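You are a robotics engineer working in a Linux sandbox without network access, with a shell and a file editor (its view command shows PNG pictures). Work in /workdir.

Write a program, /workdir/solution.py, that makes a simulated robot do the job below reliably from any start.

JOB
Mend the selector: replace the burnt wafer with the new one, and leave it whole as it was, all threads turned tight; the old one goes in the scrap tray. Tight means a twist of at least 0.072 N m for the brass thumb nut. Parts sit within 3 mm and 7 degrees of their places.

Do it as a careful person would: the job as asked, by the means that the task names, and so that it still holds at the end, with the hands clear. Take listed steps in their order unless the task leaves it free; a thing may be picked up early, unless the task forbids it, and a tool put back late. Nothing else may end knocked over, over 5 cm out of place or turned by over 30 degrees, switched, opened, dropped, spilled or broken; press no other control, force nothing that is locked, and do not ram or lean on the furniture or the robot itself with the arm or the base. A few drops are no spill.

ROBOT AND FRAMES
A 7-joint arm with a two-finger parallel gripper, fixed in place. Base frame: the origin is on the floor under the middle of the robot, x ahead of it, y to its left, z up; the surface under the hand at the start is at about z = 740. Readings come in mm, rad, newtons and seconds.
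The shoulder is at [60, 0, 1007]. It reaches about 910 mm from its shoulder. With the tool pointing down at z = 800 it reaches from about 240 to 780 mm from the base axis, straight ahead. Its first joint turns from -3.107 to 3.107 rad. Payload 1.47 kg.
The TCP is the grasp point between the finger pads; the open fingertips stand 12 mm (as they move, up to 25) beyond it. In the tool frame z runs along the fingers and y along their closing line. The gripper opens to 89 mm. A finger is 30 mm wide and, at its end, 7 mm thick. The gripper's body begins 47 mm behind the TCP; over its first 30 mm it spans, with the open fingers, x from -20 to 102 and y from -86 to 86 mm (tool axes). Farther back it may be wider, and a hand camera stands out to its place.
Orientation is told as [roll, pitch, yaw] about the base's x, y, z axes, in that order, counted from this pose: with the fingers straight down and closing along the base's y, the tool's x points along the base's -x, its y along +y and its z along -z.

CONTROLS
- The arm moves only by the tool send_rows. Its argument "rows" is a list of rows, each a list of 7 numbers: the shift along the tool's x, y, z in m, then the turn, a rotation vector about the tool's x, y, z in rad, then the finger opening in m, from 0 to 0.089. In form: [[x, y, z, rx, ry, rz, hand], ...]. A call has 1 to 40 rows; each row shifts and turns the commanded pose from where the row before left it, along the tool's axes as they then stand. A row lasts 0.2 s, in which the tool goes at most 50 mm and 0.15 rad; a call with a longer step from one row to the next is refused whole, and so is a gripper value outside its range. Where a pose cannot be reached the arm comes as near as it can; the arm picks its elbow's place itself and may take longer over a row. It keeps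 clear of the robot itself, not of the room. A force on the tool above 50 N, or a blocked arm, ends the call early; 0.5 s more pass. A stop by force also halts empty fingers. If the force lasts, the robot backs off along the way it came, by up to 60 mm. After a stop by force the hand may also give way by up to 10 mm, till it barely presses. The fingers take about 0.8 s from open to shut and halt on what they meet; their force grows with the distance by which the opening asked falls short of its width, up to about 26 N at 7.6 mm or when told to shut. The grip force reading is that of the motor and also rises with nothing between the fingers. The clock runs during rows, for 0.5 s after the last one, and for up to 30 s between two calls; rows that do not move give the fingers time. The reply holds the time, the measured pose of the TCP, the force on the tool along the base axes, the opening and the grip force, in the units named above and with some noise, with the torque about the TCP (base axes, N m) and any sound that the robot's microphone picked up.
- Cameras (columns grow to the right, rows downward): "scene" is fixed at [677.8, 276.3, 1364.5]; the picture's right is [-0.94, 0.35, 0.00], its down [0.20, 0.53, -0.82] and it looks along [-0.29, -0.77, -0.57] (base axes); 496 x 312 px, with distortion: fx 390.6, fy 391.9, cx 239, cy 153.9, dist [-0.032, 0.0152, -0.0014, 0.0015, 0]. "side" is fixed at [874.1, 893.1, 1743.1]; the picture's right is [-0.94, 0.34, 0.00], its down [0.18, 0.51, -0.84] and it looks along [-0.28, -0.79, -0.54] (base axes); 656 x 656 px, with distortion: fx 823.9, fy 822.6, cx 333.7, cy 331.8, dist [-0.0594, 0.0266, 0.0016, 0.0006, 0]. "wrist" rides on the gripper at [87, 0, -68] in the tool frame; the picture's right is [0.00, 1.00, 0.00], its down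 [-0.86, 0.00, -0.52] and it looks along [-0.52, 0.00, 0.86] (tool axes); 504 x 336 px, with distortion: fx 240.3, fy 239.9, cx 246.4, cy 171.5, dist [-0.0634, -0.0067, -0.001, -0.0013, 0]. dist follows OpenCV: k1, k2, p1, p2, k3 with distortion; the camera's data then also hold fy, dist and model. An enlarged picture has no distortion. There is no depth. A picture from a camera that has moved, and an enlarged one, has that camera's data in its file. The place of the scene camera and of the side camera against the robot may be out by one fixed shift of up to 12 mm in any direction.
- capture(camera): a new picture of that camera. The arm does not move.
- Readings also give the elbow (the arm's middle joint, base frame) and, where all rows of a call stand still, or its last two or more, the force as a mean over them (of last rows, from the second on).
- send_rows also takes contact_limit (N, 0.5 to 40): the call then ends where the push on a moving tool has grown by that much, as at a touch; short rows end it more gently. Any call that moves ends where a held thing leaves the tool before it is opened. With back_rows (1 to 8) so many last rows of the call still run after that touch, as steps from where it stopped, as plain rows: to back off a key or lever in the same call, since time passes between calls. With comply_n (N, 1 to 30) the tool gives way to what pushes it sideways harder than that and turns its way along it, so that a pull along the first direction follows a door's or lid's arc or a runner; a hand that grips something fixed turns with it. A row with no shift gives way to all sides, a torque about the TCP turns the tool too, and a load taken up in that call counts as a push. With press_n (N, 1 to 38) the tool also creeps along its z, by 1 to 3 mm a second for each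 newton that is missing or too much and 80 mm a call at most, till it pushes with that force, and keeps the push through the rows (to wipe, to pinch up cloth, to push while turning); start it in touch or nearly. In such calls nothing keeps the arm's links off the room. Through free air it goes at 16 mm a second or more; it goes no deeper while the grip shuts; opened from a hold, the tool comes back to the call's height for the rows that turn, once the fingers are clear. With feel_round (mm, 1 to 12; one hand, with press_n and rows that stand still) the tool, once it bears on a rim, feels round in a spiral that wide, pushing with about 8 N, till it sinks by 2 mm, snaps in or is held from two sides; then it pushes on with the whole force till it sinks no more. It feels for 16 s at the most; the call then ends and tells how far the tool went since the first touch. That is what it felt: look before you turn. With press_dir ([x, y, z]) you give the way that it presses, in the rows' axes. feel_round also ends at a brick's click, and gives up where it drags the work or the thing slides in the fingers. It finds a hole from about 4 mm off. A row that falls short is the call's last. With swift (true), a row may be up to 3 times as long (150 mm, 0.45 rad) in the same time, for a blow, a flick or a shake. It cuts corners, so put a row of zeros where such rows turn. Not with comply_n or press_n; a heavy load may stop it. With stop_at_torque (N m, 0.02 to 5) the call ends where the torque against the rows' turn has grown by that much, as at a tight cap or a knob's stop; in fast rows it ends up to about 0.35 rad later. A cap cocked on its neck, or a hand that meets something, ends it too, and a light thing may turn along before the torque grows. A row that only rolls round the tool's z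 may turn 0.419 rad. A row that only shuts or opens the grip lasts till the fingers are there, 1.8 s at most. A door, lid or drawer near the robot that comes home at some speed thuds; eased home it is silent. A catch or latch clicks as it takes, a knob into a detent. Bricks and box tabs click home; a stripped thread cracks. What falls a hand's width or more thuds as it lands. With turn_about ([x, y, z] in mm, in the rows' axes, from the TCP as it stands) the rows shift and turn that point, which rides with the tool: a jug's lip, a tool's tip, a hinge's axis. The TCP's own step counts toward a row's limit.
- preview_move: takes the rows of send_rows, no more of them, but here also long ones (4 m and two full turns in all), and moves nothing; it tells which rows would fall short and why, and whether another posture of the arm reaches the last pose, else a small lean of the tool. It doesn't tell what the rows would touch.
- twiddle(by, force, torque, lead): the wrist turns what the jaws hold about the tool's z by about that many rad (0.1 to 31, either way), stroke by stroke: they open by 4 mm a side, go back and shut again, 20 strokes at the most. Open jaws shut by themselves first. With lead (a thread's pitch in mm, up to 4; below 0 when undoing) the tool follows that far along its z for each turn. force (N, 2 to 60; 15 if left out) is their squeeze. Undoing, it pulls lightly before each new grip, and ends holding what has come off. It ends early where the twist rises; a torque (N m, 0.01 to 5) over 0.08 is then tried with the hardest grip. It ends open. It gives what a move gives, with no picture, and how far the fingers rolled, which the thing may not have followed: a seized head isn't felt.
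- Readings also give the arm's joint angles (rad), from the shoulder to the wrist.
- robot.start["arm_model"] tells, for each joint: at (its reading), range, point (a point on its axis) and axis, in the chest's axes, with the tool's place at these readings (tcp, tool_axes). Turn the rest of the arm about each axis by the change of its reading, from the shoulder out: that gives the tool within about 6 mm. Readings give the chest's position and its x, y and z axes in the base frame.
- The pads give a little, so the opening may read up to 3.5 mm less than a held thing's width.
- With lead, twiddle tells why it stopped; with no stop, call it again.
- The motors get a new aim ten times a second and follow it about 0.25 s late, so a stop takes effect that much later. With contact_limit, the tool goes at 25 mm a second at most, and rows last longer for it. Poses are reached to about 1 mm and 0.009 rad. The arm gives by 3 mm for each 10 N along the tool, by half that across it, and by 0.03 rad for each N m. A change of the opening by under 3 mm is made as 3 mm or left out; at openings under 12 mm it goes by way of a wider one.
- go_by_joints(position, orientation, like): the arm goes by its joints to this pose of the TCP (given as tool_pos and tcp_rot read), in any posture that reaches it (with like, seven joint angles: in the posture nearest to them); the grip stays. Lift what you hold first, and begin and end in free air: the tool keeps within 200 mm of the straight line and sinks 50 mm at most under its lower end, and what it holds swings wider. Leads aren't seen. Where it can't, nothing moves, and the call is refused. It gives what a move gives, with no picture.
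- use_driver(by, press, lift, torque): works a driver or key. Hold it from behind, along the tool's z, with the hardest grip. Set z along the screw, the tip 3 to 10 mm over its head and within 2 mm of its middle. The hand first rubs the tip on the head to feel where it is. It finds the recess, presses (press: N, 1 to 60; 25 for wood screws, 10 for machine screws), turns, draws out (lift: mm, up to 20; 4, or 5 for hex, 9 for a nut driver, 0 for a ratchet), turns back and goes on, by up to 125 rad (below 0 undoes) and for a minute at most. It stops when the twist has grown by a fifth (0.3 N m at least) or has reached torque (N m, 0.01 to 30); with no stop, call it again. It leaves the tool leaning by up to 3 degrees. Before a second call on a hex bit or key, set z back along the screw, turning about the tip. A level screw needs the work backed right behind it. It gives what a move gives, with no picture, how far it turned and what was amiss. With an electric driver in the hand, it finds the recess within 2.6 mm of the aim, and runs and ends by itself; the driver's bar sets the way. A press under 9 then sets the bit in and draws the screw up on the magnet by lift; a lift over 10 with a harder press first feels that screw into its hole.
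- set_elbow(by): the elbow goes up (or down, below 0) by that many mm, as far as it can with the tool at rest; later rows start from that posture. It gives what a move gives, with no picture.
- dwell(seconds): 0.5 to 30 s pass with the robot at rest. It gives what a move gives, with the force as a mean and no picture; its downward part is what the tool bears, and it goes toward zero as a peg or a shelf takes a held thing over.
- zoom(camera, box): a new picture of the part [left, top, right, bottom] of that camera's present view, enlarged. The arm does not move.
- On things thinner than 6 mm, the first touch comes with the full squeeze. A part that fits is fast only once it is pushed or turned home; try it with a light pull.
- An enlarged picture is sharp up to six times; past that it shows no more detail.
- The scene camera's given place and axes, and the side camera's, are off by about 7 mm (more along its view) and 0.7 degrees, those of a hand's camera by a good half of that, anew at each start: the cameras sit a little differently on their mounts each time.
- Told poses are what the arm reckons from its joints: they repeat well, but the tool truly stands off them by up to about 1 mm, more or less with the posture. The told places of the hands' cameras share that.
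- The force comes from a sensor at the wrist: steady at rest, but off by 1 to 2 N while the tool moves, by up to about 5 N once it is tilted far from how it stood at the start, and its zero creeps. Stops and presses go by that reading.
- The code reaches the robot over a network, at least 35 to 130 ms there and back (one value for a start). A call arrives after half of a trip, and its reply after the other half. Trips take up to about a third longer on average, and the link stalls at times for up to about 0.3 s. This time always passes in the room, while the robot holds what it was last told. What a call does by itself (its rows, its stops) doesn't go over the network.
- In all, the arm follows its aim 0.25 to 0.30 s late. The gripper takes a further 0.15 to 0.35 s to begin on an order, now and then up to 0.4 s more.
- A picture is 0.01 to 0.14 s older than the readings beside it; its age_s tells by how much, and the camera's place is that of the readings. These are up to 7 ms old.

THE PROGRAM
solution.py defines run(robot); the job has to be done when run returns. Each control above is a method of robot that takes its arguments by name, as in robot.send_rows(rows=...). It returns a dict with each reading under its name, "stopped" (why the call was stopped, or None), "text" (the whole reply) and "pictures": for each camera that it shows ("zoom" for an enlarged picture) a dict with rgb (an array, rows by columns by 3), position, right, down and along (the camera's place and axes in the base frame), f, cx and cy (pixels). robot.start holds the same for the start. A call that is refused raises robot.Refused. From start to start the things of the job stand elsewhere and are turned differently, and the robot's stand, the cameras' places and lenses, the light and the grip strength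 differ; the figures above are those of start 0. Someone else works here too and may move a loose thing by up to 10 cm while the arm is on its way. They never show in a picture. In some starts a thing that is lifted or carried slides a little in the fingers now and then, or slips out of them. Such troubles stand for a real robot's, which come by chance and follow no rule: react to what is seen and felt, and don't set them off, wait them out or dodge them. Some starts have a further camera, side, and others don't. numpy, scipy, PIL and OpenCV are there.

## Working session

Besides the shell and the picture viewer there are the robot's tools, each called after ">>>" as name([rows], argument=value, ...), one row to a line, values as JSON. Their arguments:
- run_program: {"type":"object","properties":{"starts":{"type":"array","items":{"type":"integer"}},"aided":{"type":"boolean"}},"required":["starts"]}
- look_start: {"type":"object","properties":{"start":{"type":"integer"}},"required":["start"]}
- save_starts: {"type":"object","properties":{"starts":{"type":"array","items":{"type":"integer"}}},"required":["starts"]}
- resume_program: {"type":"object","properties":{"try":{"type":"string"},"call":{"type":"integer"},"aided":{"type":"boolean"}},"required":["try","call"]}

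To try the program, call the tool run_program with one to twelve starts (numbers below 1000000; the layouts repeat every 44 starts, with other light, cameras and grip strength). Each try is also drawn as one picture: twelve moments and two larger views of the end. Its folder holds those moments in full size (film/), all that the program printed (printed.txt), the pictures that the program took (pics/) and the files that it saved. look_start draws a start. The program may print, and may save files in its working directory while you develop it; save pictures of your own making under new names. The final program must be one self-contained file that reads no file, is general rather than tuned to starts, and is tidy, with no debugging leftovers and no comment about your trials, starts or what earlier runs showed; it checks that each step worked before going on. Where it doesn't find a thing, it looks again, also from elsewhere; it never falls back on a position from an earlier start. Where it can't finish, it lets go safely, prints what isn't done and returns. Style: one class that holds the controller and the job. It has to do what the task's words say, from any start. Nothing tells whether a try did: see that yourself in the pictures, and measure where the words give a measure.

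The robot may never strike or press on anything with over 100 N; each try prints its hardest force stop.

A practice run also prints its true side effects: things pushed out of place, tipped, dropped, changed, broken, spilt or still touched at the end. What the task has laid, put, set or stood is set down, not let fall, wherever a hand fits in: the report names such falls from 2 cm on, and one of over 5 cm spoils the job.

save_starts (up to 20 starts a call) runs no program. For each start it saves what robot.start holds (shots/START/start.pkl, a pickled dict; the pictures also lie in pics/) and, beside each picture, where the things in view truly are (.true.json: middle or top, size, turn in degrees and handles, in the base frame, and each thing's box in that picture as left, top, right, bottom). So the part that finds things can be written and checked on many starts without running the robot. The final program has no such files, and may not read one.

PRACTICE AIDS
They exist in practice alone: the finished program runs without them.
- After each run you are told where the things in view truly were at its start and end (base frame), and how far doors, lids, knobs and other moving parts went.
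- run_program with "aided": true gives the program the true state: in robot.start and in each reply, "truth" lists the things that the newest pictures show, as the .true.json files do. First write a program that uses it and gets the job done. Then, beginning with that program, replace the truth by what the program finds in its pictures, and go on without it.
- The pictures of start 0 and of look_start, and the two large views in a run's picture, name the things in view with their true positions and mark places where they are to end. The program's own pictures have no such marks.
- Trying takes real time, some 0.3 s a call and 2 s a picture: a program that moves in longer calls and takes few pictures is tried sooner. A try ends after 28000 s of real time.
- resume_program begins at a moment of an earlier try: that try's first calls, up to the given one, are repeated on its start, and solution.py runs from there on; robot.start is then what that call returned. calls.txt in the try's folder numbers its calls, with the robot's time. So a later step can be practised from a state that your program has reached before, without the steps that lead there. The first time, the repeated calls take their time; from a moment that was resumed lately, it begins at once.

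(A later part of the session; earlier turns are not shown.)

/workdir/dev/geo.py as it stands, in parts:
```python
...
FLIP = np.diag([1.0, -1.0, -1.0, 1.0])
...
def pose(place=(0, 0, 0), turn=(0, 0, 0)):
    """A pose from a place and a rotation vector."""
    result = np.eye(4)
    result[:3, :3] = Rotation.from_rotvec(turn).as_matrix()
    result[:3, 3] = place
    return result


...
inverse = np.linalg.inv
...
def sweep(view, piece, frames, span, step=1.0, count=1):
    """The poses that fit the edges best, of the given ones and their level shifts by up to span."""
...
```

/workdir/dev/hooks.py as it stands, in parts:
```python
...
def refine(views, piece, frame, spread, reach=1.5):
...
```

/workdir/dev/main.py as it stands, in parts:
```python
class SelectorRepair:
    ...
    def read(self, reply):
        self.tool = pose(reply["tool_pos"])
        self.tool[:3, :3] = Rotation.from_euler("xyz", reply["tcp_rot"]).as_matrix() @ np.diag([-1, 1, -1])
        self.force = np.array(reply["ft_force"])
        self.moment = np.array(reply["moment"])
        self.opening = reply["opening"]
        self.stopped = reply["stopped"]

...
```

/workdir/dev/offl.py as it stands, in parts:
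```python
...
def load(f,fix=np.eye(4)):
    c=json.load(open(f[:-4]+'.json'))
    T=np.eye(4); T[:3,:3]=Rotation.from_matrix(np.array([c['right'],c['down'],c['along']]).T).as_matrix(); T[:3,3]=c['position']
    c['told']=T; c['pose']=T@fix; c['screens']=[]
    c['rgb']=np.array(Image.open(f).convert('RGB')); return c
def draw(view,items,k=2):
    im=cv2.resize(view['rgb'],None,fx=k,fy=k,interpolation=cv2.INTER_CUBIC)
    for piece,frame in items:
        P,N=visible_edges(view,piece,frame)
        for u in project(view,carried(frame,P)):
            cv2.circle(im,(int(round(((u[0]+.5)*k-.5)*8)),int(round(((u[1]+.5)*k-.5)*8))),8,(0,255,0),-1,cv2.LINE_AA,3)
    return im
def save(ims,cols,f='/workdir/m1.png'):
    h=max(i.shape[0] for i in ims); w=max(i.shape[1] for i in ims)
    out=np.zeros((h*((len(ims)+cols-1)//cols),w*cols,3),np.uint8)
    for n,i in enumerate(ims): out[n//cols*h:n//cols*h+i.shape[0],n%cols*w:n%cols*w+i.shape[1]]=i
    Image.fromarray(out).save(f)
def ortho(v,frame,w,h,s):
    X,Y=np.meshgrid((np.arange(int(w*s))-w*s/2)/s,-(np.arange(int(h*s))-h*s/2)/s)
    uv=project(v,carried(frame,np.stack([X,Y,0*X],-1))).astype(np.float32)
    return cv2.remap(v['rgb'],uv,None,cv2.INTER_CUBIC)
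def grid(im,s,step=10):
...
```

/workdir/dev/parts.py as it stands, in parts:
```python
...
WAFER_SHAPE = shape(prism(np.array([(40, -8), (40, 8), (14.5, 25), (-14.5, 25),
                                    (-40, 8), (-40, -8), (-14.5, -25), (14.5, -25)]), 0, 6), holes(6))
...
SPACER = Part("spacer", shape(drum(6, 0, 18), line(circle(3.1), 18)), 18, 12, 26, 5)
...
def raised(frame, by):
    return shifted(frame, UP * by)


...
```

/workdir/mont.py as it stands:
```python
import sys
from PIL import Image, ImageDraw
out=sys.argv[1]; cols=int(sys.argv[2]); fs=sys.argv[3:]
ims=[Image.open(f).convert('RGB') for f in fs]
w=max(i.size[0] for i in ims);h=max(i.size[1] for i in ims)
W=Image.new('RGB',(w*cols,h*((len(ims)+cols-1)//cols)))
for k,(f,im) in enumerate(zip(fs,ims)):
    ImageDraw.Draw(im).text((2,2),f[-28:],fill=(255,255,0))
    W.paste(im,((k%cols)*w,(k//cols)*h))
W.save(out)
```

>>> run_program(starts=[5,34,19,10], aided=true)

```text
start 5: the program ran to its end; ended at 326 s after 133 calls; force stops 0; side effects: none; picture: runs/016_start5/film.png
truly, at the start (base frame, mm): switch spacer middle [500.0, -525.0, 783.0], turned -135.0 degrees; switch spacer middle [500.0, -525.0, 807.0], turned -135.0 degrees; switch spacer middle [500.0, -525.0, 831.0], turned -135.0 degrees; green wafer middle [477.0, -548.0, 795.0], turned -135.0 degrees; new wafer middle [291.0, -642.0, 765.0], turned -141.0 degrees; scale plate middle [477.0, -548.0, 842.0], turned -135.0 degrees; brass thumb nut middle [500.0, -525.0, 852.0], turned -135.0 degrees; brass thumb nut middle [455.0, -571.0, 852.0], turned -135.0 degrees; selector knob middle [477.0, -548.0, 858.0], turned -135.0 degrees; burnt wafer middle [477.0, -548.0, 819.0], turned -135.0 degrees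; scrap top [668.0, -435.0, 744.0], turned -164.0 degrees; selector base middle [477.0, -548.0, 800.0], turned -135.0 degrees; scrap tray middle [668.0, -435.0, 752.0], turned -164.0 degrees
truly, at the end (base frame, mm): switch spacer middle [500.0, -526.0, 783.0], turned -135.0 degrees; switch spacer middle [455.0, -571.0, 783.0], turned -135.0 degrees; switch spacer middle [500.0, -526.0, 807.0], turned -135.0 degrees; switch spacer middle [455.0, -571.0, 807.0], turned -135.0 degrees; switch spacer middle [392.0, -344.0, 749.0], turned -135.0 degrees; switch spacer middle [272.0, -464.0, 749.0], turned -135.0 degrees; green wafer middle [477.0, -548.0, 795.0], turned -135.0 degrees; new wafer middle [477.0, -549.0, 819.0], turned -135.0 degrees; scale plate middle [332.0, -404.0, 742.0], turned -135.0 degrees; brass thumb nut middle [424.0, -410.0, 747.0], turned -141.0 degrees; brass thumb nut middle [381.0, -453.0, 747.0], turned -141.0 degrees; selector knob middle [339.0, -496.0, 750.0], turned -135.0 degrees; burnt wafer middle [669.0, -435.0, 747.0], turned -136.0 degrees; scrap top [668.0, -435.0, 744.0], turned -164.0 degrees; selector base middle [477.0, -548.0, 800.0], turned -135.0 degrees; parking board middle [354.0, -720.0, 751.0], turned -141.0 degrees
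Not done: the spacer could not be picked up

start 34: the program ran to its end; ended at 319 s after 128 calls; force stops 0; side effects: ls new is still touched; picture: runs/016_start34/film.png
truly, at the start (base frame, mm): switch spacer middle [575.0, 32.0, 783.0], turned -90.0 degrees; switch spacer middle [575.0, -32.0, 783.0], turned -90.0 degrees; switch spacer middle [575.0, 32.0, 807.0], turned -90.0 degrees; switch spacer middle [575.0, -32.0, 807.0], turned -90.0 degrees; green wafer middle [575.0, 0.0, 795.0], turned -90.0 degrees; new wafer middle [501.0, -270.0, 765.0], turned -76.0 degrees; scale plate middle [575.0, 0.0, 842.0], turned -90.0 degrees; brass thumb nut middle [575.0, 32.0, 852.0], turned -90.0 degrees; brass thumb nut middle [575.0, -32.0, 852.0], turned -90.0 degrees; selector knob middle [575.0, 0.0, 858.0], turned -90.0 degrees; burnt wafer middle [575.0, 0.0, 819.0], turned -90.0 degrees; scrap top [662.0, 219.0, 744.0], turned -71.0 degrees; selector base middle [575.0, 0.0, 800.0], turned -90.0 degrees
truly, at the end (base frame, mm): switch spacer middle [575.0, -32.0, 783.0], turned -90.0 degrees; switch spacer middle [575.0, -32.0, 807.0], turned -90.0 degrees; switch spacer middle [371.0, 85.0, 749.0], turned -90.0 degrees; switch spacer middle [371.0, -85.0, 749.0], turned -90.0 degrees; green wafer middle [575.0, 0.0, 795.0], turned -90.0 degrees; new wafer middle [575.0, 0.0, 843.0], turned -90.0 degrees; scale plate middle [370.0, 1.0, 742.0], turned -90.0 degrees; brass thumb nut middle [440.0, 59.0, 747.0], turned -104.0 degrees; brass thumb nut middle [440.0, -1.0, 747.0], turned -90.0 degrees; selector knob middle [440.0, -60.0, 750.0], turned -90.0 degrees; burnt wafer middle [663.0, 219.0, 747.0], turned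 -90.0 degrees; scrap top [662.0, 219.0, 744.0], turned -71.0 degrees; selector base middle [575.0, 0.0, 800.0], turned -90.0 degrees; scrap tray middle [662.0, 219.0, 752.0], turned -71.0 degrees; parking board middle [598.0, -246.0, 751.0], turned -76.0 degrees; selector leaflet middle [893.0, 78.0, 873.0], turned -90.0 degrees
Not done: the new wafer did not go on 23.90119829003629

start 19: the program ran to its end; ended at 330 s after 133 calls; force stops 0; side effects: none; picture: runs/016_start19/film.png
truly, at the start (base frame, mm): switch spacer middle [500.0, -313.0, 783.0], turned -135.0 degrees; switch spacer middle [500.0, -313.0, 807.0], turned -135.0 degrees; switch spacer middle [500.0, -313.0, 831.0], turned -135.0 degrees; green wafer middle [477.0, -336.0, 795.0], turned -135.0 degrees; new wafer middle [259.0, -361.0, 765.0], turned -139.0 degrees; scale plate middle [477.0, -336.0, 842.0], turned -135.0 degrees; brass thumb nut middle [500.0, -313.0, 852.0], turned -135.0 degrees; brass thumb nut middle [455.0, -359.0, 852.0], turned -135.0 degrees; selector knob middle [477.0, -336.0, 858.0], turned -135.0 degrees; burnt wafer middle [477.0, -336.0, 819.0], turned -135.0 degrees; scrap top [592.0, -170.0, 744.0], turned -166.0 degrees; parking board middle [325.0, -437.0, 751.0], turned -139.0 degrees
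truly, at the end (base frame, mm): switch spacer middle [500.0, -313.0, 783.0], turned -135.0 degrees; switch spacer middle [455.0, -359.0, 783.0], turned -135.0 degrees; switch spacer middle [500.0, -314.0, 807.0], turned -135.0 degrees; switch spacer middle [455.0, -359.0, 807.0], turned -135.0 degrees; switch spacer middle [393.0, -132.0, 749.0], turned -135.0 degrees; switch spacer middle [273.0, -252.0, 749.0], turned -135.0 degrees; green wafer middle [477.0, -336.0, 795.0], turned -135.0 degrees; new wafer middle [478.0, -336.0, 819.0], turned -135.0 degrees; scale plate middle [332.0, -192.0, 742.0], turned -135.0 degrees; brass thumb nut middle [424.0, -199.0, 747.0], turned -163.0 degrees; brass thumb nut middle [381.0, -242.0, 747.0], turned -149.0 degrees; selector knob middle [340.0, -283.0, 750.0], turned -135.0 degrees; burnt wafer middle [592.0, -170.0, 747.0], turned -135.0 degrees; scrap top [592.0, -170.0, 744.0], turned -166.0 degrees; parking board middle [325.0, -437.0, 751.0], turned -139.0 degrees; selector base middle [477.0, -336.0, 800.0], turned -135.0 degrees
Not done: the spacer could not be picked up

start 10: the program ran to its end; ended at 318 s after 128 calls; force stops 0; side effects: ls new is still touched; picture: runs/016_start10/film.png
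truly, at the start (base frame, mm): switch spacer middle [500.0, -384.0, 783.0], turned -135.0 degrees; switch spacer middle [455.0, -429.0, 783.0], turned -135.0 degrees; switch spacer middle [500.0, -384.0, 807.0], turned -135.0 degrees; switch spacer middle [455.0, -429.0, 807.0], turned -135.0 degrees; switch spacer middle [500.0, -384.0, 831.0], turned -135.0 degrees; green wafer middle [477.0, -407.0, 795.0], turned -135.0 degrees; new wafer middle [279.0, -475.0, 765.0], turned -153.0 degrees; scale plate middle [477.0, -407.0, 842.0], turned -135.0 degrees; brass thumb nut middle [500.0, -384.0, 852.0], turned -135.0 degrees; brass thumb nut middle [455.0, -429.0, 852.0], turned -135.0 degrees; selector knob middle [477.0, -407.0, 858.0], turned -135.0 degrees; burnt wafer middle [477.0, -407.0, 819.0], turned -135.0 degrees; scrap top [589.0, -242.0, 744.0], turned -149.0 degrees; selector base middle [477.0, -407.0, 800.0], turned -135.0 degrees; scrap tray middle [589.0, -242.0, 752.0], turned -149.0 degrees
truly, at the end (base frame, mm): switch spacer middle [500.0, -384.0, 783.0], turned -135.0 degrees; switch spacer middle [455.0, -429.0, 783.0], turned -135.0 degrees; switch spacer middle [500.0, -384.0, 807.0], turned -135.0 degrees; switch spacer middle [455.0, -429.0, 807.0], turned -135.0 degrees; switch spacer middle [393.0, -202.0, 749.0], turned -135.0 degrees; switch spacer middle [273.0, -322.0, 749.0], turned -135.0 degrees; green wafer middle [477.0, -407.0, 795.0], turned -135.0 degrees; new wafer middle [480.0, -404.0, 864.0], turned -135.0 degrees; scale plate middle [333.0, -262.0, 742.0], turned -135.0 degrees; brass thumb nut middle [424.0, -269.0, 747.0], turned -150.0 degrees; brass thumb nut middle [382.0, -311.0, 747.0], turned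 -142.0 degrees; selector knob middle [340.0, -353.0, 750.0], turned -135.0 degrees; burnt wafer middle [590.0, -242.0, 747.0], turned -135.0 degrees; scrap top [590.0, -241.0, 744.0], turned -149.0 degrees; selector base middle [477.0, -407.0, 800.0], turned -135.0 degrees; scrap tray middle [590.0, -241.0, 752.0], turned -149.0 degrees
Not done: the new wafer did not go on 50.6021247582363
```

```bash
cd /workdir; for s in 5 34 19 10; do echo "#### $s"; sed -n '/STEP 8/,$p' runs/016_start$s/log.txt | cut -c1-175 | sed 's/move<//; s/<install//'; done | grep -v "travel<" ; sed -n '/STEP 2/,/STEP 3/p' runs/016_start5/log.txt | cut -c1-120 | head -24
```

```text
#### 5
== STEP 8 install [('new wafer', 0)] at call 116 cpu 9
    118 FIT look_closely new wafer (197.97 -66.15 22.00 | 0.0 0.0 -5.9) q0.91 hand [ 0.1  -0.41 79.75] [ 0.12 -0.19  0.03]
120 t306 reach_for<take (197.45 -66.04 41.90 | 0.0 0.1 -5.9) F-0.8,-0.1,0.1  Mz-0.010 o66.5/0 j7 1.19 
121 t308 grip<close_on<take (197.38 -66.11 41.70 | 0.0 0.1 -5.9) F-1.0,0.0,0.3 m0.2 Mz-0.010 o49.9/28 j7 1.19 
122 t309 install (197.45 -66.47 53.50 | -0.1 0.1 -5.9) F-0.8,0.1,-0.2  Mz0.000 o49.9/28 j7 1.19 
    124 FIT measure_held<lower_onto new wafer (-0.72 -0.09 131.78 | -0.3 0.8 0.3) q0.81 hand [-0.71  0.14 20.32] [-0.15  0.62  0.27]
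    124 FIT measure_held<lower_onto new wafer (-0.15 -0.16 132.40 | -0.1 0.2 0.4) q0.79 hand [-0.15  0.21 19.7 ] [0.   0.   0.34]
125 t313 lower_onto (-0.05 0.05 147.50 | -0.1 0.1 -0.4) F-0.9,0.2,-0.3  Mz0.000 o49.9/27 j7 1.41 
126 t314 lower_onto (0.09 0.19 144.50 | -0.1 0.1 -0.4) F-0.6,0.0,-0.2  Mz-0.010 o49.9/28 j7 1.41 
127 t315 lower_onto (0.16 0.12 142.90 | -0.1 0.1 -0.4) F-0.8,0.4,-0.2  Mz0.000 o49.9/28 j7 1.41 
128 t321 lower_onto (0.51 0.33 95.60 | 0.0 0.1 -0.4) F-1.1,-1.3,3.1  Mz0.020 o49.9/28 j7 1.42 
129 t322 grip<let_go (0.30 0.26 93.30 | 0.0 0.1 -0.4) F-0.6,0.2,0.1 m1.1 Mz0.000 o66.5/0 j7 1.42 
    131 FIT check_selector selector (0.39 -0.02 0.00 | 0.0 0.0 -0.0) q0.72 hand [ 10.77  -0.22 170.15] [ 0.06 -0.15  0.41]
== STEP 9 install [('spacer', -32)] at call 131 cpu 9
    133 FIT look_closely spacer (84.37 -205.19 0.00 | 0.0 0.0 0.0) q0.33 hand [-0.04 -0.38 89.38] [ 0.12 -0.15 -0.09]
!!  Unfinished('the spacer could not be picked up')
== END 133 offset [ 1.65 -0.64 -2.3 ] [-0.18  0.42 -0.28] selector [ 477.63 -547.7   740.  ]
#### 34
== STEP 8 install [('new wafer', 0)] at call 116 cpu 9
    118 FIT look_closely new wafer (270.08 -74.91 22.00 | 0.0 0.0 13.9) q0.92 hand [-0.96  1.12 79.02] [ 0.03 -0.05  0.07]
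120 t305 reach_for<take (269.99 -74.26 41.70 | -0.0 0.1 13.8) F0.1,-0.0,0.1  Mz0.000 o66.4/0 j7 0.09 
121 t308 grip<close_on<take (270.19 -74.36 41.70 | 0.0 0.1 13.8) F0.1,0.1,0.2 m0.2 Mz0.000 o50.0/26 j7 0.09 
122 t309 install (269.89 -74.66 54.30 | -0.0 0.1 13.8) F0.0,0.0,-0.4  Mz0.000 o50.0/27 j7 0.10 
    124 FIT measure_held<lower_onto new wafer (-1.44 0.08 131.96 | -0.0 2.1 0.0) q0.73 hand [-1.46  0.19 20.53] [0.16 1.93 0.04]
    124 FIT measure_held<lower_onto new wafer (-1.03 0.12 132.80 | -0.2 0.2 0.4) q0.44 hand [-1.05  0.16 19.7 ] [0.   0.   0.42]
125 t313 lower_onto (1.44 -0.19 148.10 | 0.2 -0.1 -0.5) F-0.1,0.0,-0.2  Mz0.000 o50.0/27 j7 0.91 
126 t314 lower_onto (1.14 0.41 144.90 | 0.2 -0.1 -0.4) F0.1,0.2,-0.2  Mz0.010 o50.0/27 j7 0.91 
127 t315 lower_onto (1.14 0.21 142.50 | 0.2 -0.1 -0.4) F0.0,0.2,-0.1  Mz0.010 o50.0/26 j7 0.91 
128 t319 lower_onto (0.94 -0.29 119.60 | 0.2 0.0 -0.4) F-0.1,-0.3,0.7  Mz0.000 o50.0/26 j7 0.89 row 17: the force on the tool changed by as much as was asked; t
!!  Unfinished('the new wafer did not go on 23.90119829003629')
== END 128 offset [-4.83 -0.81 -5.86] [0.28 0.2  0.01] selector [575.09  -0.56 740.  ]
#### 19
== STEP 8 install [('new wafer', 0)] at call 116 cpu 9
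    118 FIT look_closely new wafer (171.78 -136.71 22.00 | 0.0 0.0 -3.7) q0.90 hand [-0.87  0.59 79.73] [-0.05 -0.01  0.03]
120 t308 reach_for<take (170.82 -136.71 41.80 | 0.0 0.0 -3.7) F-0.0,-0.1,0.1  Mz-0.010 o66.3/0 j7 1.60 
121 t310 grip<close_on<take (170.82 -136.71 41.90 | 0.0 0.0 -3.7) F0.0,0.0,0.0 m0.1 Mz0.000 o49.9/28 j7 1.60 
122 t311 install (170.82 -136.85 53.30 | 0.0 0.0 -3.7) F-0.1,0.1,-0.5  Mz0.000 o49.9/28 j7 1.55 
    124 FIT measure_held<lower_onto new wafer (-0.53 1.00 132.34 | 0.1 0.7 -0.0) q0.75 hand [ 0.1   0.04 20.33] [0.08 0.5  0.08]
    124 FIT measure_held<lower_onto new wafer (-0.15 1.01 132.77 | 0.1 0.2 0.0) q0.73 hand [ 0.48  0.03 19.9 ] [0.   0.   0.11]
125 t315 lower_onto (-0.60 0.37 147.90 | 0.0 0.2 -0.1) F-0.2,0.1,-0.5  Mz0.000 o49.9/28 j7 1.97 
126 t316 lower_onto (-0.39 0.16 144.50 | 0.0 0.2 -0.1) F-0.1,0.0,-0.2  Mz0.000 o49.9/28 j7 1.97 
127 t317 lower_onto (-0.32 0.51 142.50 | 0.0 0.2 -0.1) F-0.1,0.1,-0.2  Mz-0.010 o49.9/28 j7 1.98 
128 t323 lower_onto (-1.31 0.09 95.70 | -0.0 0.1 -0.0) F-0.1,-0.1,0.4  Mz0.010 o49.9/28 j7 2.03 row 27: the force on the tool changed by as much as was asked; t
129 t325 grip<let_go (-1.31 0.09 95.70 | -0.0 0.1 -0.0) F-0.1,0.0,0.0 m0.0 Mz0.000 o66.3/0 j7 2.03 
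    131 FIT check_selector selector (0.06 0.47 0.00 | 0.0 0.0 0.0) q0.76 hand [ 10.15   0.54 169.59] [-0.02 -0.13  0.08]
== STEP 9 install [('spacer', -32)] at call 131 cpu 9
    133 FIT look_closely spacer (83.99 -204.58 0.00 | 0.0 0.0 0.0) q0.36 hand [-0.14 -0.26 90.52] [-0.01 -0.14  0.09]
!!  Unfinished('the spacer could not be picked up')
== END 133 offset [-2.17 -1.91 -3.67] [-0.19 -0.14 -0.23] selector [ 477.31 -336.76  740.  ]
#### 10
== STEP 8 install [('new wafer', 0)] at call 116 cpu 9
    118 FIT look_closely new wafer (187.72 -91.69 22.00 | 0.0 0.0 -18.4) q0.92 hand [ 0.08  0.41 79.87] [-0.19 -0.22 -0.06]
120 t307 reach_for<take (187.65 -91.06 41.50 | -0.0 0.1 -18.4) F0.3,-0.1,0.2  Mz0.010 o66.3/0 j7 1.64 
121 t309 grip<close_on<take (187.65 -90.92 41.70 | -0.0 0.1 -18.4) F0.3,0.0,0.1 m0.1 Mz0.000 o49.9/27 j7 1.64 
122 t310 install (187.65 -91.20 53.60 | -0.0 0.1 -18.4) F0.2,-0.1,-0.1  Mz0.000 o49.9/28 j7 1.64 
    124 FIT measure_held<lower_onto new wafer (4.15 0.38 133.49 | 0.6 0.3 -0.1) q0.32 hand [ 4.73 -0.42 18.86] [ 0.46  0.28 -0.15]
    124 FIT measure_held<lower_onto new wafer (3.88 0.30 132.65 | 0.1 0.0 -0.1) q0.28 hand [ 4.46 -0.33 19.7 ] [-0.    0.   -0.15]
125 t315 lower_onto (-4.47 0.14 148.10 | 0.1 -0.0 0.1) F0.4,0.1,-0.1  Mz0.000 o49.9/28 j7 1.73 
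126 t316 lower_onto (-3.76 -0.42 146.30 | 0.1 -0.0 0.1) F0.1,-0.6,2.3  Mz0.010 o49.9/28 j7 1.73 
127 t317 lower_onto (-3.90 -0.42 146.30 | 0.2 -0.1 -0.0) F1.0,-0.3,5.2  Mz0.010 o49.9/28 j7 1.73 
128 t318 lower_onto (-3.98 -0.49 146.30 | 0.2 -0.2 -0.0) F0.2,-0.1,1.3  Mz0.000 o49.9/28 j7 1.73 row 4: the force on the tool changed by as much as was asked; th
!!  Unfinished('the new wafer did not go on 50.6021247582363')
== END 128 offset [-1.05  0.58  2.14] [-0.4  -0.03  0.22] selector [ 477.73 -406.46  740.  ]
== STEP 2 remove [('thumb nut', 32)] at call 28 cpu 8
29 t50 move<travel<check_selector (-9.81 -0.59 170.00 | 0.1 0.1 -0.2) F0.1,0.1,-0.1  Mz0.000 o39.6/0 j7 1.40 
    30 FIT check_selector<remove selector (0.17 -0.24 0.00 | 0.0 0.0 -0.0) q0.80 hand [ 10.05  -0.45 170.29] [-0.06 -0.2
31 t52 move<travel<reach_for (32.47 -0.58 152.40 | 0.0 0.0 -69.7) F-0.1,0.1,-0.3  Mz0.010 o26.5/0 j7 2.49 
32 t54 move<reach_for<unscrew (32.61 -0.44 134.70 | -0.0 0.1 -69.7) F-0.4,0.2,-0.2  Mz0.010 o26.5/0 j7 2.48 
33 t59 unscrew<remove (31.84 -0.36 135.60 | 0.1 -0.2 -131.5) F-2.2,-1.6,-4.8 m-4.7 Mz0.020 o18.9/28 j7 -2.44 
34 t63 unscrew<remove (32.47 -0.16 136.30 | 0.0 0.1 -69.8) F-0.2,0.1,-0.2  Mz0.000 o26.9/0 j7 2.49 
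35 t68 unscrew<remove (31.77 -0.29 136.90 | 0.0 0.0 -131.9) F0.0,0.6,-6.7 m-5.1 Mz0.010 o18.9/28 j7 -2.44 
36 t72 unscrew<remove (32.33 -0.15 136.00 | 0.0 0.1 -69.9) F-0.4,-0.3,0.1  Mz0.020 o26.9/0 j7 2.50 
37 t77 unscrew<remove (32.05 -0.15 137.30 | 0.0 0.1 -131.8) F-0.1,0.0,-7.2 m-5.8 Mz0.030 o18.4/28 j7 -2.44 
38 t81 unscrew<remove (32.83 -0.23 137.20 | 0.0 0.1 -69.9) F-0.2,-0.1,-0.2  Mz0.000 o26.9/0 j7 2.49 
39 t85 unscrew<remove (31.91 -0.15 138.30 | 0.0 -0.1 -131.8) F-2.2,-2.2,-5.5 m-4.7 Mz0.020 o18.4/28 j7 -2.44 
40 t89 unscrew<remove (32.68 -0.37 138.00 | -0.1 -0.1 -69.9) F-0.4,-0.2,-0.1  Mz0.010 o26.9/0 j7 2.50 
41 t94 unscrew<remove (31.69 -0.50 139.10 | 0.0 -0.3 -131.6) F-2.6,-1.5,-5.5 m-4.5 Mz-0.010 o18.4/28 j7 -2.45 
42 t98 unscrew<remove (31.91 -0.01 138.30 | -0.1 0.1 -69.9) F-0.6,0.1,0.0  Mz0.000 o26.9/0 j7 2.50 
43 t103 unscrew<remove (31.91 -0.29 139.40 | -0.1 -0.1 -131.8) F-0.1,0.6,-6.4 m-5.0 Mz0.000 o18.4/28 j7 -2.44 
44 t107 unscrew<remove (32.83 0.20 139.80 | -0.1 0.1 -70.1) F-0.2,-0.1,-0.2  Mz0.010 o26.9/0 j7 2.49 
45 t112 unscrew<remove (31.98 -0.22 140.30 | 0.0 0.1 -131.6) F-0.6,0.5,-6.8 m-5.3 Mz-0.010 o18.9/28 j7 -2.44 
46 t116 unscrew<remove (31.98 -0.08 140.00 | -0.2 0.0 -69.9) F-0.4,-0.4,0.1  Mz0.010 o26.9/0 j7 2.50 
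47 t121 unscrew<remove (32.33 -0.44 144.10 | -0.1 0.0 -131.9) F-0.8,0.1,-0.3 m-0.2 Mz0.000 o18.9/28 j7 -2.45 
48 t122 move<remove (32.26 0.20 163.80 | -0.1 -0.1 -131.8) F-0.6,-0.3,-0.1  Mz0.000 o18.9/28 j7 -2.46 
49 t130 move<travel<put_down (0.22 -135.72 41.90 | 0.0 0.0 -0.2) F-0.1,0.2,-0.4  Mz0.010 o18.9/28 j7 1.37 
50 t132 move<put_down<remove (-0.13 -134.80 30.40 | 0.0 0.0 -0.0) F-0.4,-0.3,0.3  Mz0.010 o18.9/28 j7 1.37 row 9: the fo
51 t134 grip<let_go<put_down (-0.20 -134.87 30.40 | 0.0 0.0 -0.0) F-0.4,-0.1,0.0 m0.0 Mz0.010 o26.9/0 j7 1.37 
```

```bash
cd /workdir && rm -f m1.png && python3 mont.py m1.png 3 $(ls runs/016_start10/ov_124_*.jpg | head -1) $(ls runs/016_start34/ov_124_*.jpg | head -1) $(ls runs/016_start19/ov_124_*.jpg | head -1) runs/016_start5/ov_133*.jpg runs/016_start19/ov_133*.jpg runs/016_start19/ov_131*.jpg
```

```text
(no output)
```

View /workdir/m1.png

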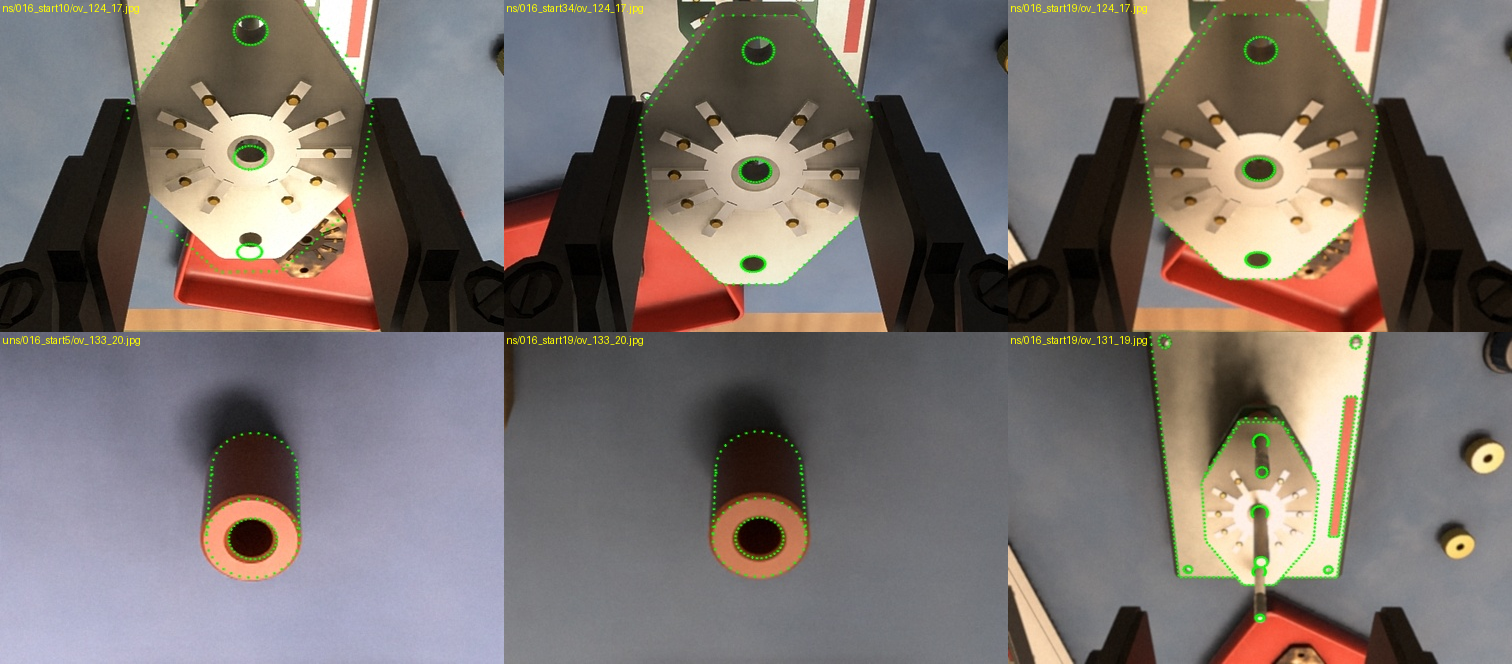

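```bash
cd /workdir/dev && cat >> offl.py <<'EOF'
import pickle
exec(open('/workdir/dev/parts.py').read())
np.set_printoptions(suppress=True,precision=2,linewidth=170)
def view(run,n):
    v=pickle.load(open(f'/workdir/runs/{run}/view_{n:03d}.pkl','rb'))
    f=glob.glob(f'/workdir/runs/{run}/pics/{n:03d}_*.png')[0]; v['rgb']=np.array(Image.open(f).convert('RGB')); return v
def views(run): return [int(f[-7:-4]) for f in sorted(glob.glob(f'/workdir/runs/{run}/view_*.pkl'))]
def eul(T): return np.degrees(Rotation.from_matrix(T[:3,:3]).as_euler('xyz'))
EOF
cat > t7.py <<'EOF'
from offl import *
ims=[]
for r,p in (('016_start5',(84.37,-205.19)),('016_start19',(83.99,-204.58))):
    v=view(r,133); print(v['f'],v['cx'],v['cy'],v['rgb'].shape,[t for t in v['truth'] if 'spacer' in t['name']][-1])
    F=v['selector']@pose((*p,0)); ims.append(grid(ortho(v,raised(F,18),24,24,20),20,2))
    g,q=refine([v],SPACER.shape,F,(3,3,10,0,0,0),1.0); print(inverse(v['selector'])@g[:,3],q)
v=view('016_start10',124); G=v['tool']@v['in_hand']
fr=[G@pose((0,0,-d),(0,math.radians(a),0)) for d in range(-2,12) for a in range(-12,13,2)]
g=sweep(v,WAFER_SHAPE,fr,4,.7)[0]; g,q=refine([v],WAFER_SHAPE,g,(3,3,3,.05,.2,.05),1.); H=inverse(v['tool'])@g; print(H[:3,3],eul(FLIP@H),q)
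ims.append(draw(v,[(WAFER_SHAPE,g)],1.45)[:,130:610])
save(ims,3)
EOF
rm -f ../m1.png; python3 t7.py
```

```text
Traceback (most recent call last):
  File "/workdir/dev/t7.py", line 4, in <module>
    v=view(r,133); print(v['f'],v['cx'],v['cy'],v['rgb'].shape,[t for t in v['truth'] if 'spacer' in t['name']][-1])
  File "/workdir/dev/offl.py", line 38, in view
    f=glob.glob(f'/workdir/runs/{run}/pics/{n:03d}_*.png')[0]; v['rgb']=np.array(Image.open(f).convert('RGB')); return v
      ~~~~~~~~~~~~~~~~~~~~~~~~~~~~~~~~~~~~~~~~~~~~~~~~~~~~^^^
IndexError: list index out of range
```

View /workdir/m1.png

```text
The path /workdir/m1.png does not exist. Please provide a valid path.
```

```bash
cd /workdir && ls runs/016_start5/pics | grep png | tr '\n' ' '; ls runs/016_start5/view_* | tr '\n' ' ' | sed 's/runs.016_start5.//g'; tail -3 runs/016_start5/calls.txt; df -h /workdir | tail -1
```

```text
000_scene.png 000_side.png 000_wrist.png 003_wrist.png 004_zoom.png 007_zoom.png 010_zoom.png 012_zoom.png 015_zoom.png 017_wrist.png 018_zoom.png 021_wrist.png 022_zoom.png 024_zoom.png 037_zoom.png 072_zoom.png 104_zoom.png 115_zoom.png 127_zoom.png 138_zoom.png 149_zoom.png 156_zoom.png 163_zoom.png 166_zoom.png view_003.pkl view_004.pkl view_006.pkl view_008.pkl view_010.pkl view_012.pkl view_014.pkl view_015.pkl view_017.pkl view_018.pkl view_020.pkl view_030.pkl view_054.pkl view_078.pkl view_088.pkl view_098.pkl view_108.pkl view_118.pkl view_124.pkl view_131.pkl view_133.pkl 131 323.6 s zoom
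132 326.0 s send_rows
133 326.1 s zoom
/dev/vda        252G  1.8G   80G   3% /
```

```bash
cd /workdir/dev && python3 - <<'EOF'
s=open('offl.py').read()
s=s.replace("f=glob.glob(f'/workdir/runs/{run}/pics/{n:03d}_*.png')[0];","a=views(run); f=sorted(glob.glob(f'/workdir/runs/{run}/pics/*.png'),key=lambda x:int(x.split('/')[-1].split('_')[0]))[a.index(n)-len(a)];")
open('offl.py','w').write(s)
EOF
rm -f ../m1.png; python3 t7.py
```

```text
1303.4 278.6 193.0 (332, 504, 3) {'name': 'switch spacer', 'centre': [272.0, -464.0, 749.0], 'size': [12.0, 12.0, 18.0], 'yaw': -135.0, 'tilt': 0, 'foot_top_z': [740.0, 758.0]}
[  87.5  -205.22    5.51    1.  ] 0.6178584159947547
1322.7 237.6 185.0 (332, 504, 3) {'name': 'switch spacer', 'centre': [273.0, -252.0, 749.0], 'size': [12.0, 12.0, 18.0], 'yaw': -135.0, 'tilt': 0, 'foot_top_z': [740.0, 758.0]}
[  87.35 -204.73    5.53    1.  ] 0.5447675948947823
[ 0.29 -0.16 25.9 ] [-0.02  0.54 -0.02] 0.7967600728096631
```

View /workdir/m1.png

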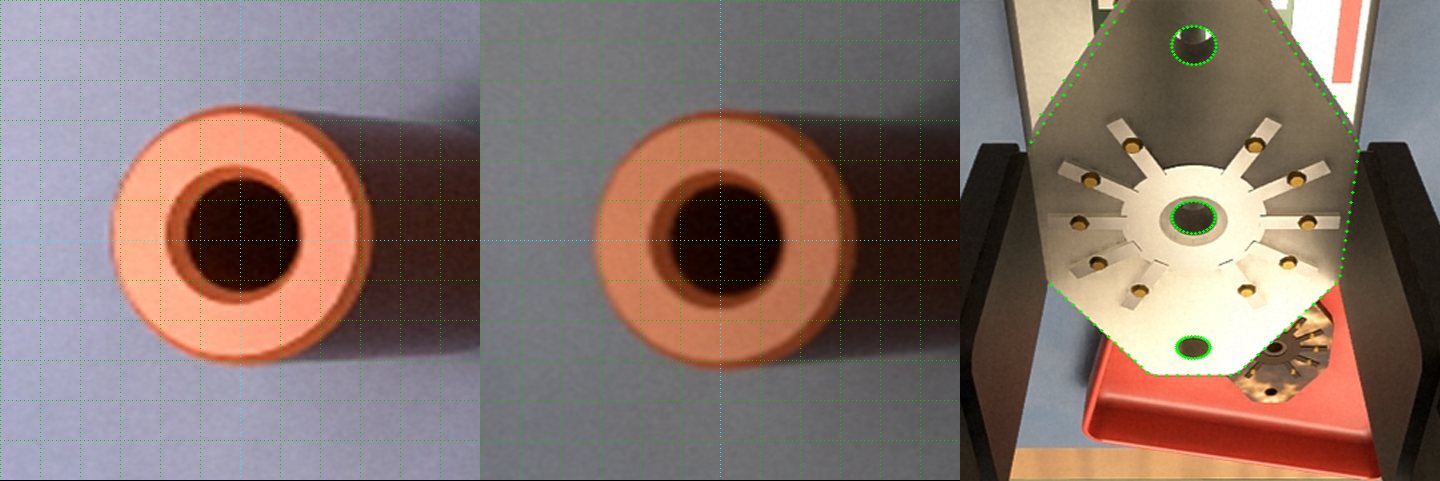

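```bash
cd /workdir && for s in 5 34 19 10; do echo "## $s"; grep -E "move<put_down.*(row|Mz)" runs/016_start$s/log.txt | grep -v travel | awk 'NR%2==1' | cut -c1-100 | sed 's/move<put_down<remove//'; done; grep -h "FIT check_sel" runs/016_start{5,10}/log.txt | cut -c1-90
```

```text
## 5
26 t44  (60.68 -135.04 30.00 | 0.1 0.1 -0.2) F-0.1,0.1,0.3  Mz0.000 o23.7/28 j7 
50 t132  (-0.13 -134.80 30.40 | 0.0 0.0 -0.0) F-0.4,-0.3,0.3  Mz0.010 o18.9/28 j
74 t220  (-60.30 -134.91 30.50 | 0.0 0.0 0.0) F-0.6,-0.1,0.1  Mz0.010 o18.9/28 j
84 t238  (0.07 -204.59 23.80 | 0.0 0.0 0.0) F-0.4,0.0,0.2  Mz0.010 o52.0/28 j7 1
94 t256  (84.92 -204.99 30.50 | 0.0 0.0 0.0) F-0.5,0.2,0.1  Mz0.000 o12.0/28 j7 
104 t276  (-85.00 -204.27 29.90 | -0.1 0.0 0.0) F-0.6,0.3,0.6  Mz-0.010 o12.0/28
114 t296  (-214.46 54.09 30.40 | 6.9 1.1 -0.2) F-0.4,0.6,0.2  Mz0.000 o49.9/27 j
## 34
26 t47  (59.75 -134.73 30.40 | 0.0 -0.1 0.1) F-0.0,-0.4,0.5  Mz0.000 o23.6/27 j7
50 t133  (0.15 -134.69 31.40 | 0.0 0.0 0.1) F0.2,-0.1,0.8  Mz0.000 o18.4/26 j7 1
74 t220  (-59.45 -134.85 29.60 | -0.2 0.0 0.1) F-0.1,0.1,0.1  Mz0.000 o18.8/27 j
84 t238  (0.11 -205.19 22.90 | -0.1 -0.2 -0.0) F0.2,-0.1,-0.5  Mz0.000 o52.0/27 
94 t257  (84.81 -204.64 31.10 | -0.1 0.0 0.1) F0.1,0.2,0.1  Mz0.000 o12.0/27 j7 
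104 t275  (-84.99 -204.43 28.80 | -0.1 0.0 0.1) F0.2,0.1,0.3  Mz0.000 o12.0/27 j
114 t294  (-218.50 88.06 26.30 | -0.1 0.0 -0.0) F0.0,0.2,0.6  Mz0.010 o50.0/26 j
## 19
26 t46  (59.81 -134.94 30.00 | 0.1 -0.1 -0.1) F-0.0,-0.3,-0.1  Mz0.000 o23.7/28 
50 t134  (0.13 -134.83 30.10 | 0.2 -0.1 -0.0) F-0.1,-0.3,-0.1  Mz0.010 o18.7/28 
74 t223  (-60.54 -134.99 30.60 | -0.2 -0.2 -0.0) F0.0,0.0,0.3  Mz0.010 o18.5/28 
84 t240  (-0.36 -205.18 23.40 | -0.1 -0.1 -0.3) F-0.1,0.2,0.2  Mz0.000 o52.0/28 
94 t259  (84.71 -205.28 30.70 | -0.1 0.0 0.1) F-0.3,0.0,0.2  Mz0.010 o12.0/28 j7
104 t278  (-85.00 -204.24 30.80 | 0.1 0.1 -0.0) F-0.1,0.1,0.0  Mz0.000 o12.0/28 
114 t298  (-199.15 -35.52 26.90 | 0.0 0.1 -0.1) F-0.1,-0.3,0.3  Mz0.010 o49.9/28
## 10
26 t45  (60.12 -135.00 30.40 | -0.0 0.1 0.0) F0.0,0.0,0.3  Mz0.000 o23.6/28 j7 1
50 t133  (-0.05 -134.56 30.70 | 0.1 0.0 0.0) F0.0,0.0,0.4  Mz0.000 o18.9/28 j7 1
74 t221  (-59.80 -134.96 30.70 | 0.0 -0.3 -0.1) F-0.0,0.1,0.2  Mz0.000 o18.9/27 
84 t240  (-0.07 -204.91 23.80 | 0.0 0.0 0.1) F0.3,0.6,0.1  Mz0.020 o52.1/28 j7 1
94 t258  (85.07 -204.70 30.10 | 0.0 0.0 0.1) F0.2,0.1,0.5  Mz0.000 o12.1/28 j7 1
104 t276  (-84.42 -204.63 31.20 | -0.1 0.0 0.1) F0.2,-0.1,0.4  Mz0.010 o12.1/27 
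114 t297  (-195.86 -36.85 26.80 | 0.0 0.0 0.1) F0.3,0.1,0.7  Mz0.000 o49.9/28 j7
    20 FIT check_selector<remove selector (0.28 -0.16 0.00 | 0.0 0.0 -0.0) q0.77 hand [ 10
    30 FIT check_selector<remove selector (0.17 -0.24 0.00 | 0.0 0.0 -0.0) q0.80 hand [ 10
    54 FIT check_selector<remove selector (0.31 -0.19 0.00 | 0.0 0.0 -0.0) q0.81 hand [  9
    78 FIT check_selector<remove selector (0.19 -0.21 0.00 | 0.0 0.0 -0.0) q0.81 hand [  9
    88 FIT check_selector<remove selector (0.31 -0.16 0.00 | 0.0 0.0 -0.0) q0.77 hand [ 10
    98 FIT check_selector<remove selector (0.25 -0.16 0.00 | 0.0 0.0 -0.0) q0.79 hand [  9
    108 FIT check_selector<remove selector (0.01 -0.01 0.00 | 0.0 0.0 -0.0) q0.81 hand [  
    131 FIT check_selector<install selector (0.39 -0.02 0.00 | 0.0 0.0 -0.0) q0.72 hand [ 
    20 FIT check_selector<remove selector (0.10 0.02 0.00 | 0.0 0.0 0.0) q0.77 hand [ 11.2
    30 FIT check_selector<remove selector (0.03 -0.12 0.00 | 0.0 0.0 -0.0) q0.79 hand [ 10
    54 FIT check_selector<remove selector (0.00 -0.15 0.00 | 0.0 0.0 -0.0) q0.83 hand [ 10
    78 FIT check_selector<remove selector (-0.06 -0.21 0.00 | 0.0 0.0 0.1) q0.82 hand [  9
    88 FIT check_selector<remove selector (0.05 -0.18 0.00 | 0.0 0.0 0.1) q0.74 hand [ 10.
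    98 FIT check_selector<remove selector (0.13 -0.28 0.00 | 0.0 0.0 0.1) q0.80 hand [ 10.
    108 FIT check_selector<remove selector (-0.02 -0.34 0.00 | 0.0 0.0 0.1) q0.79 hand [  
```

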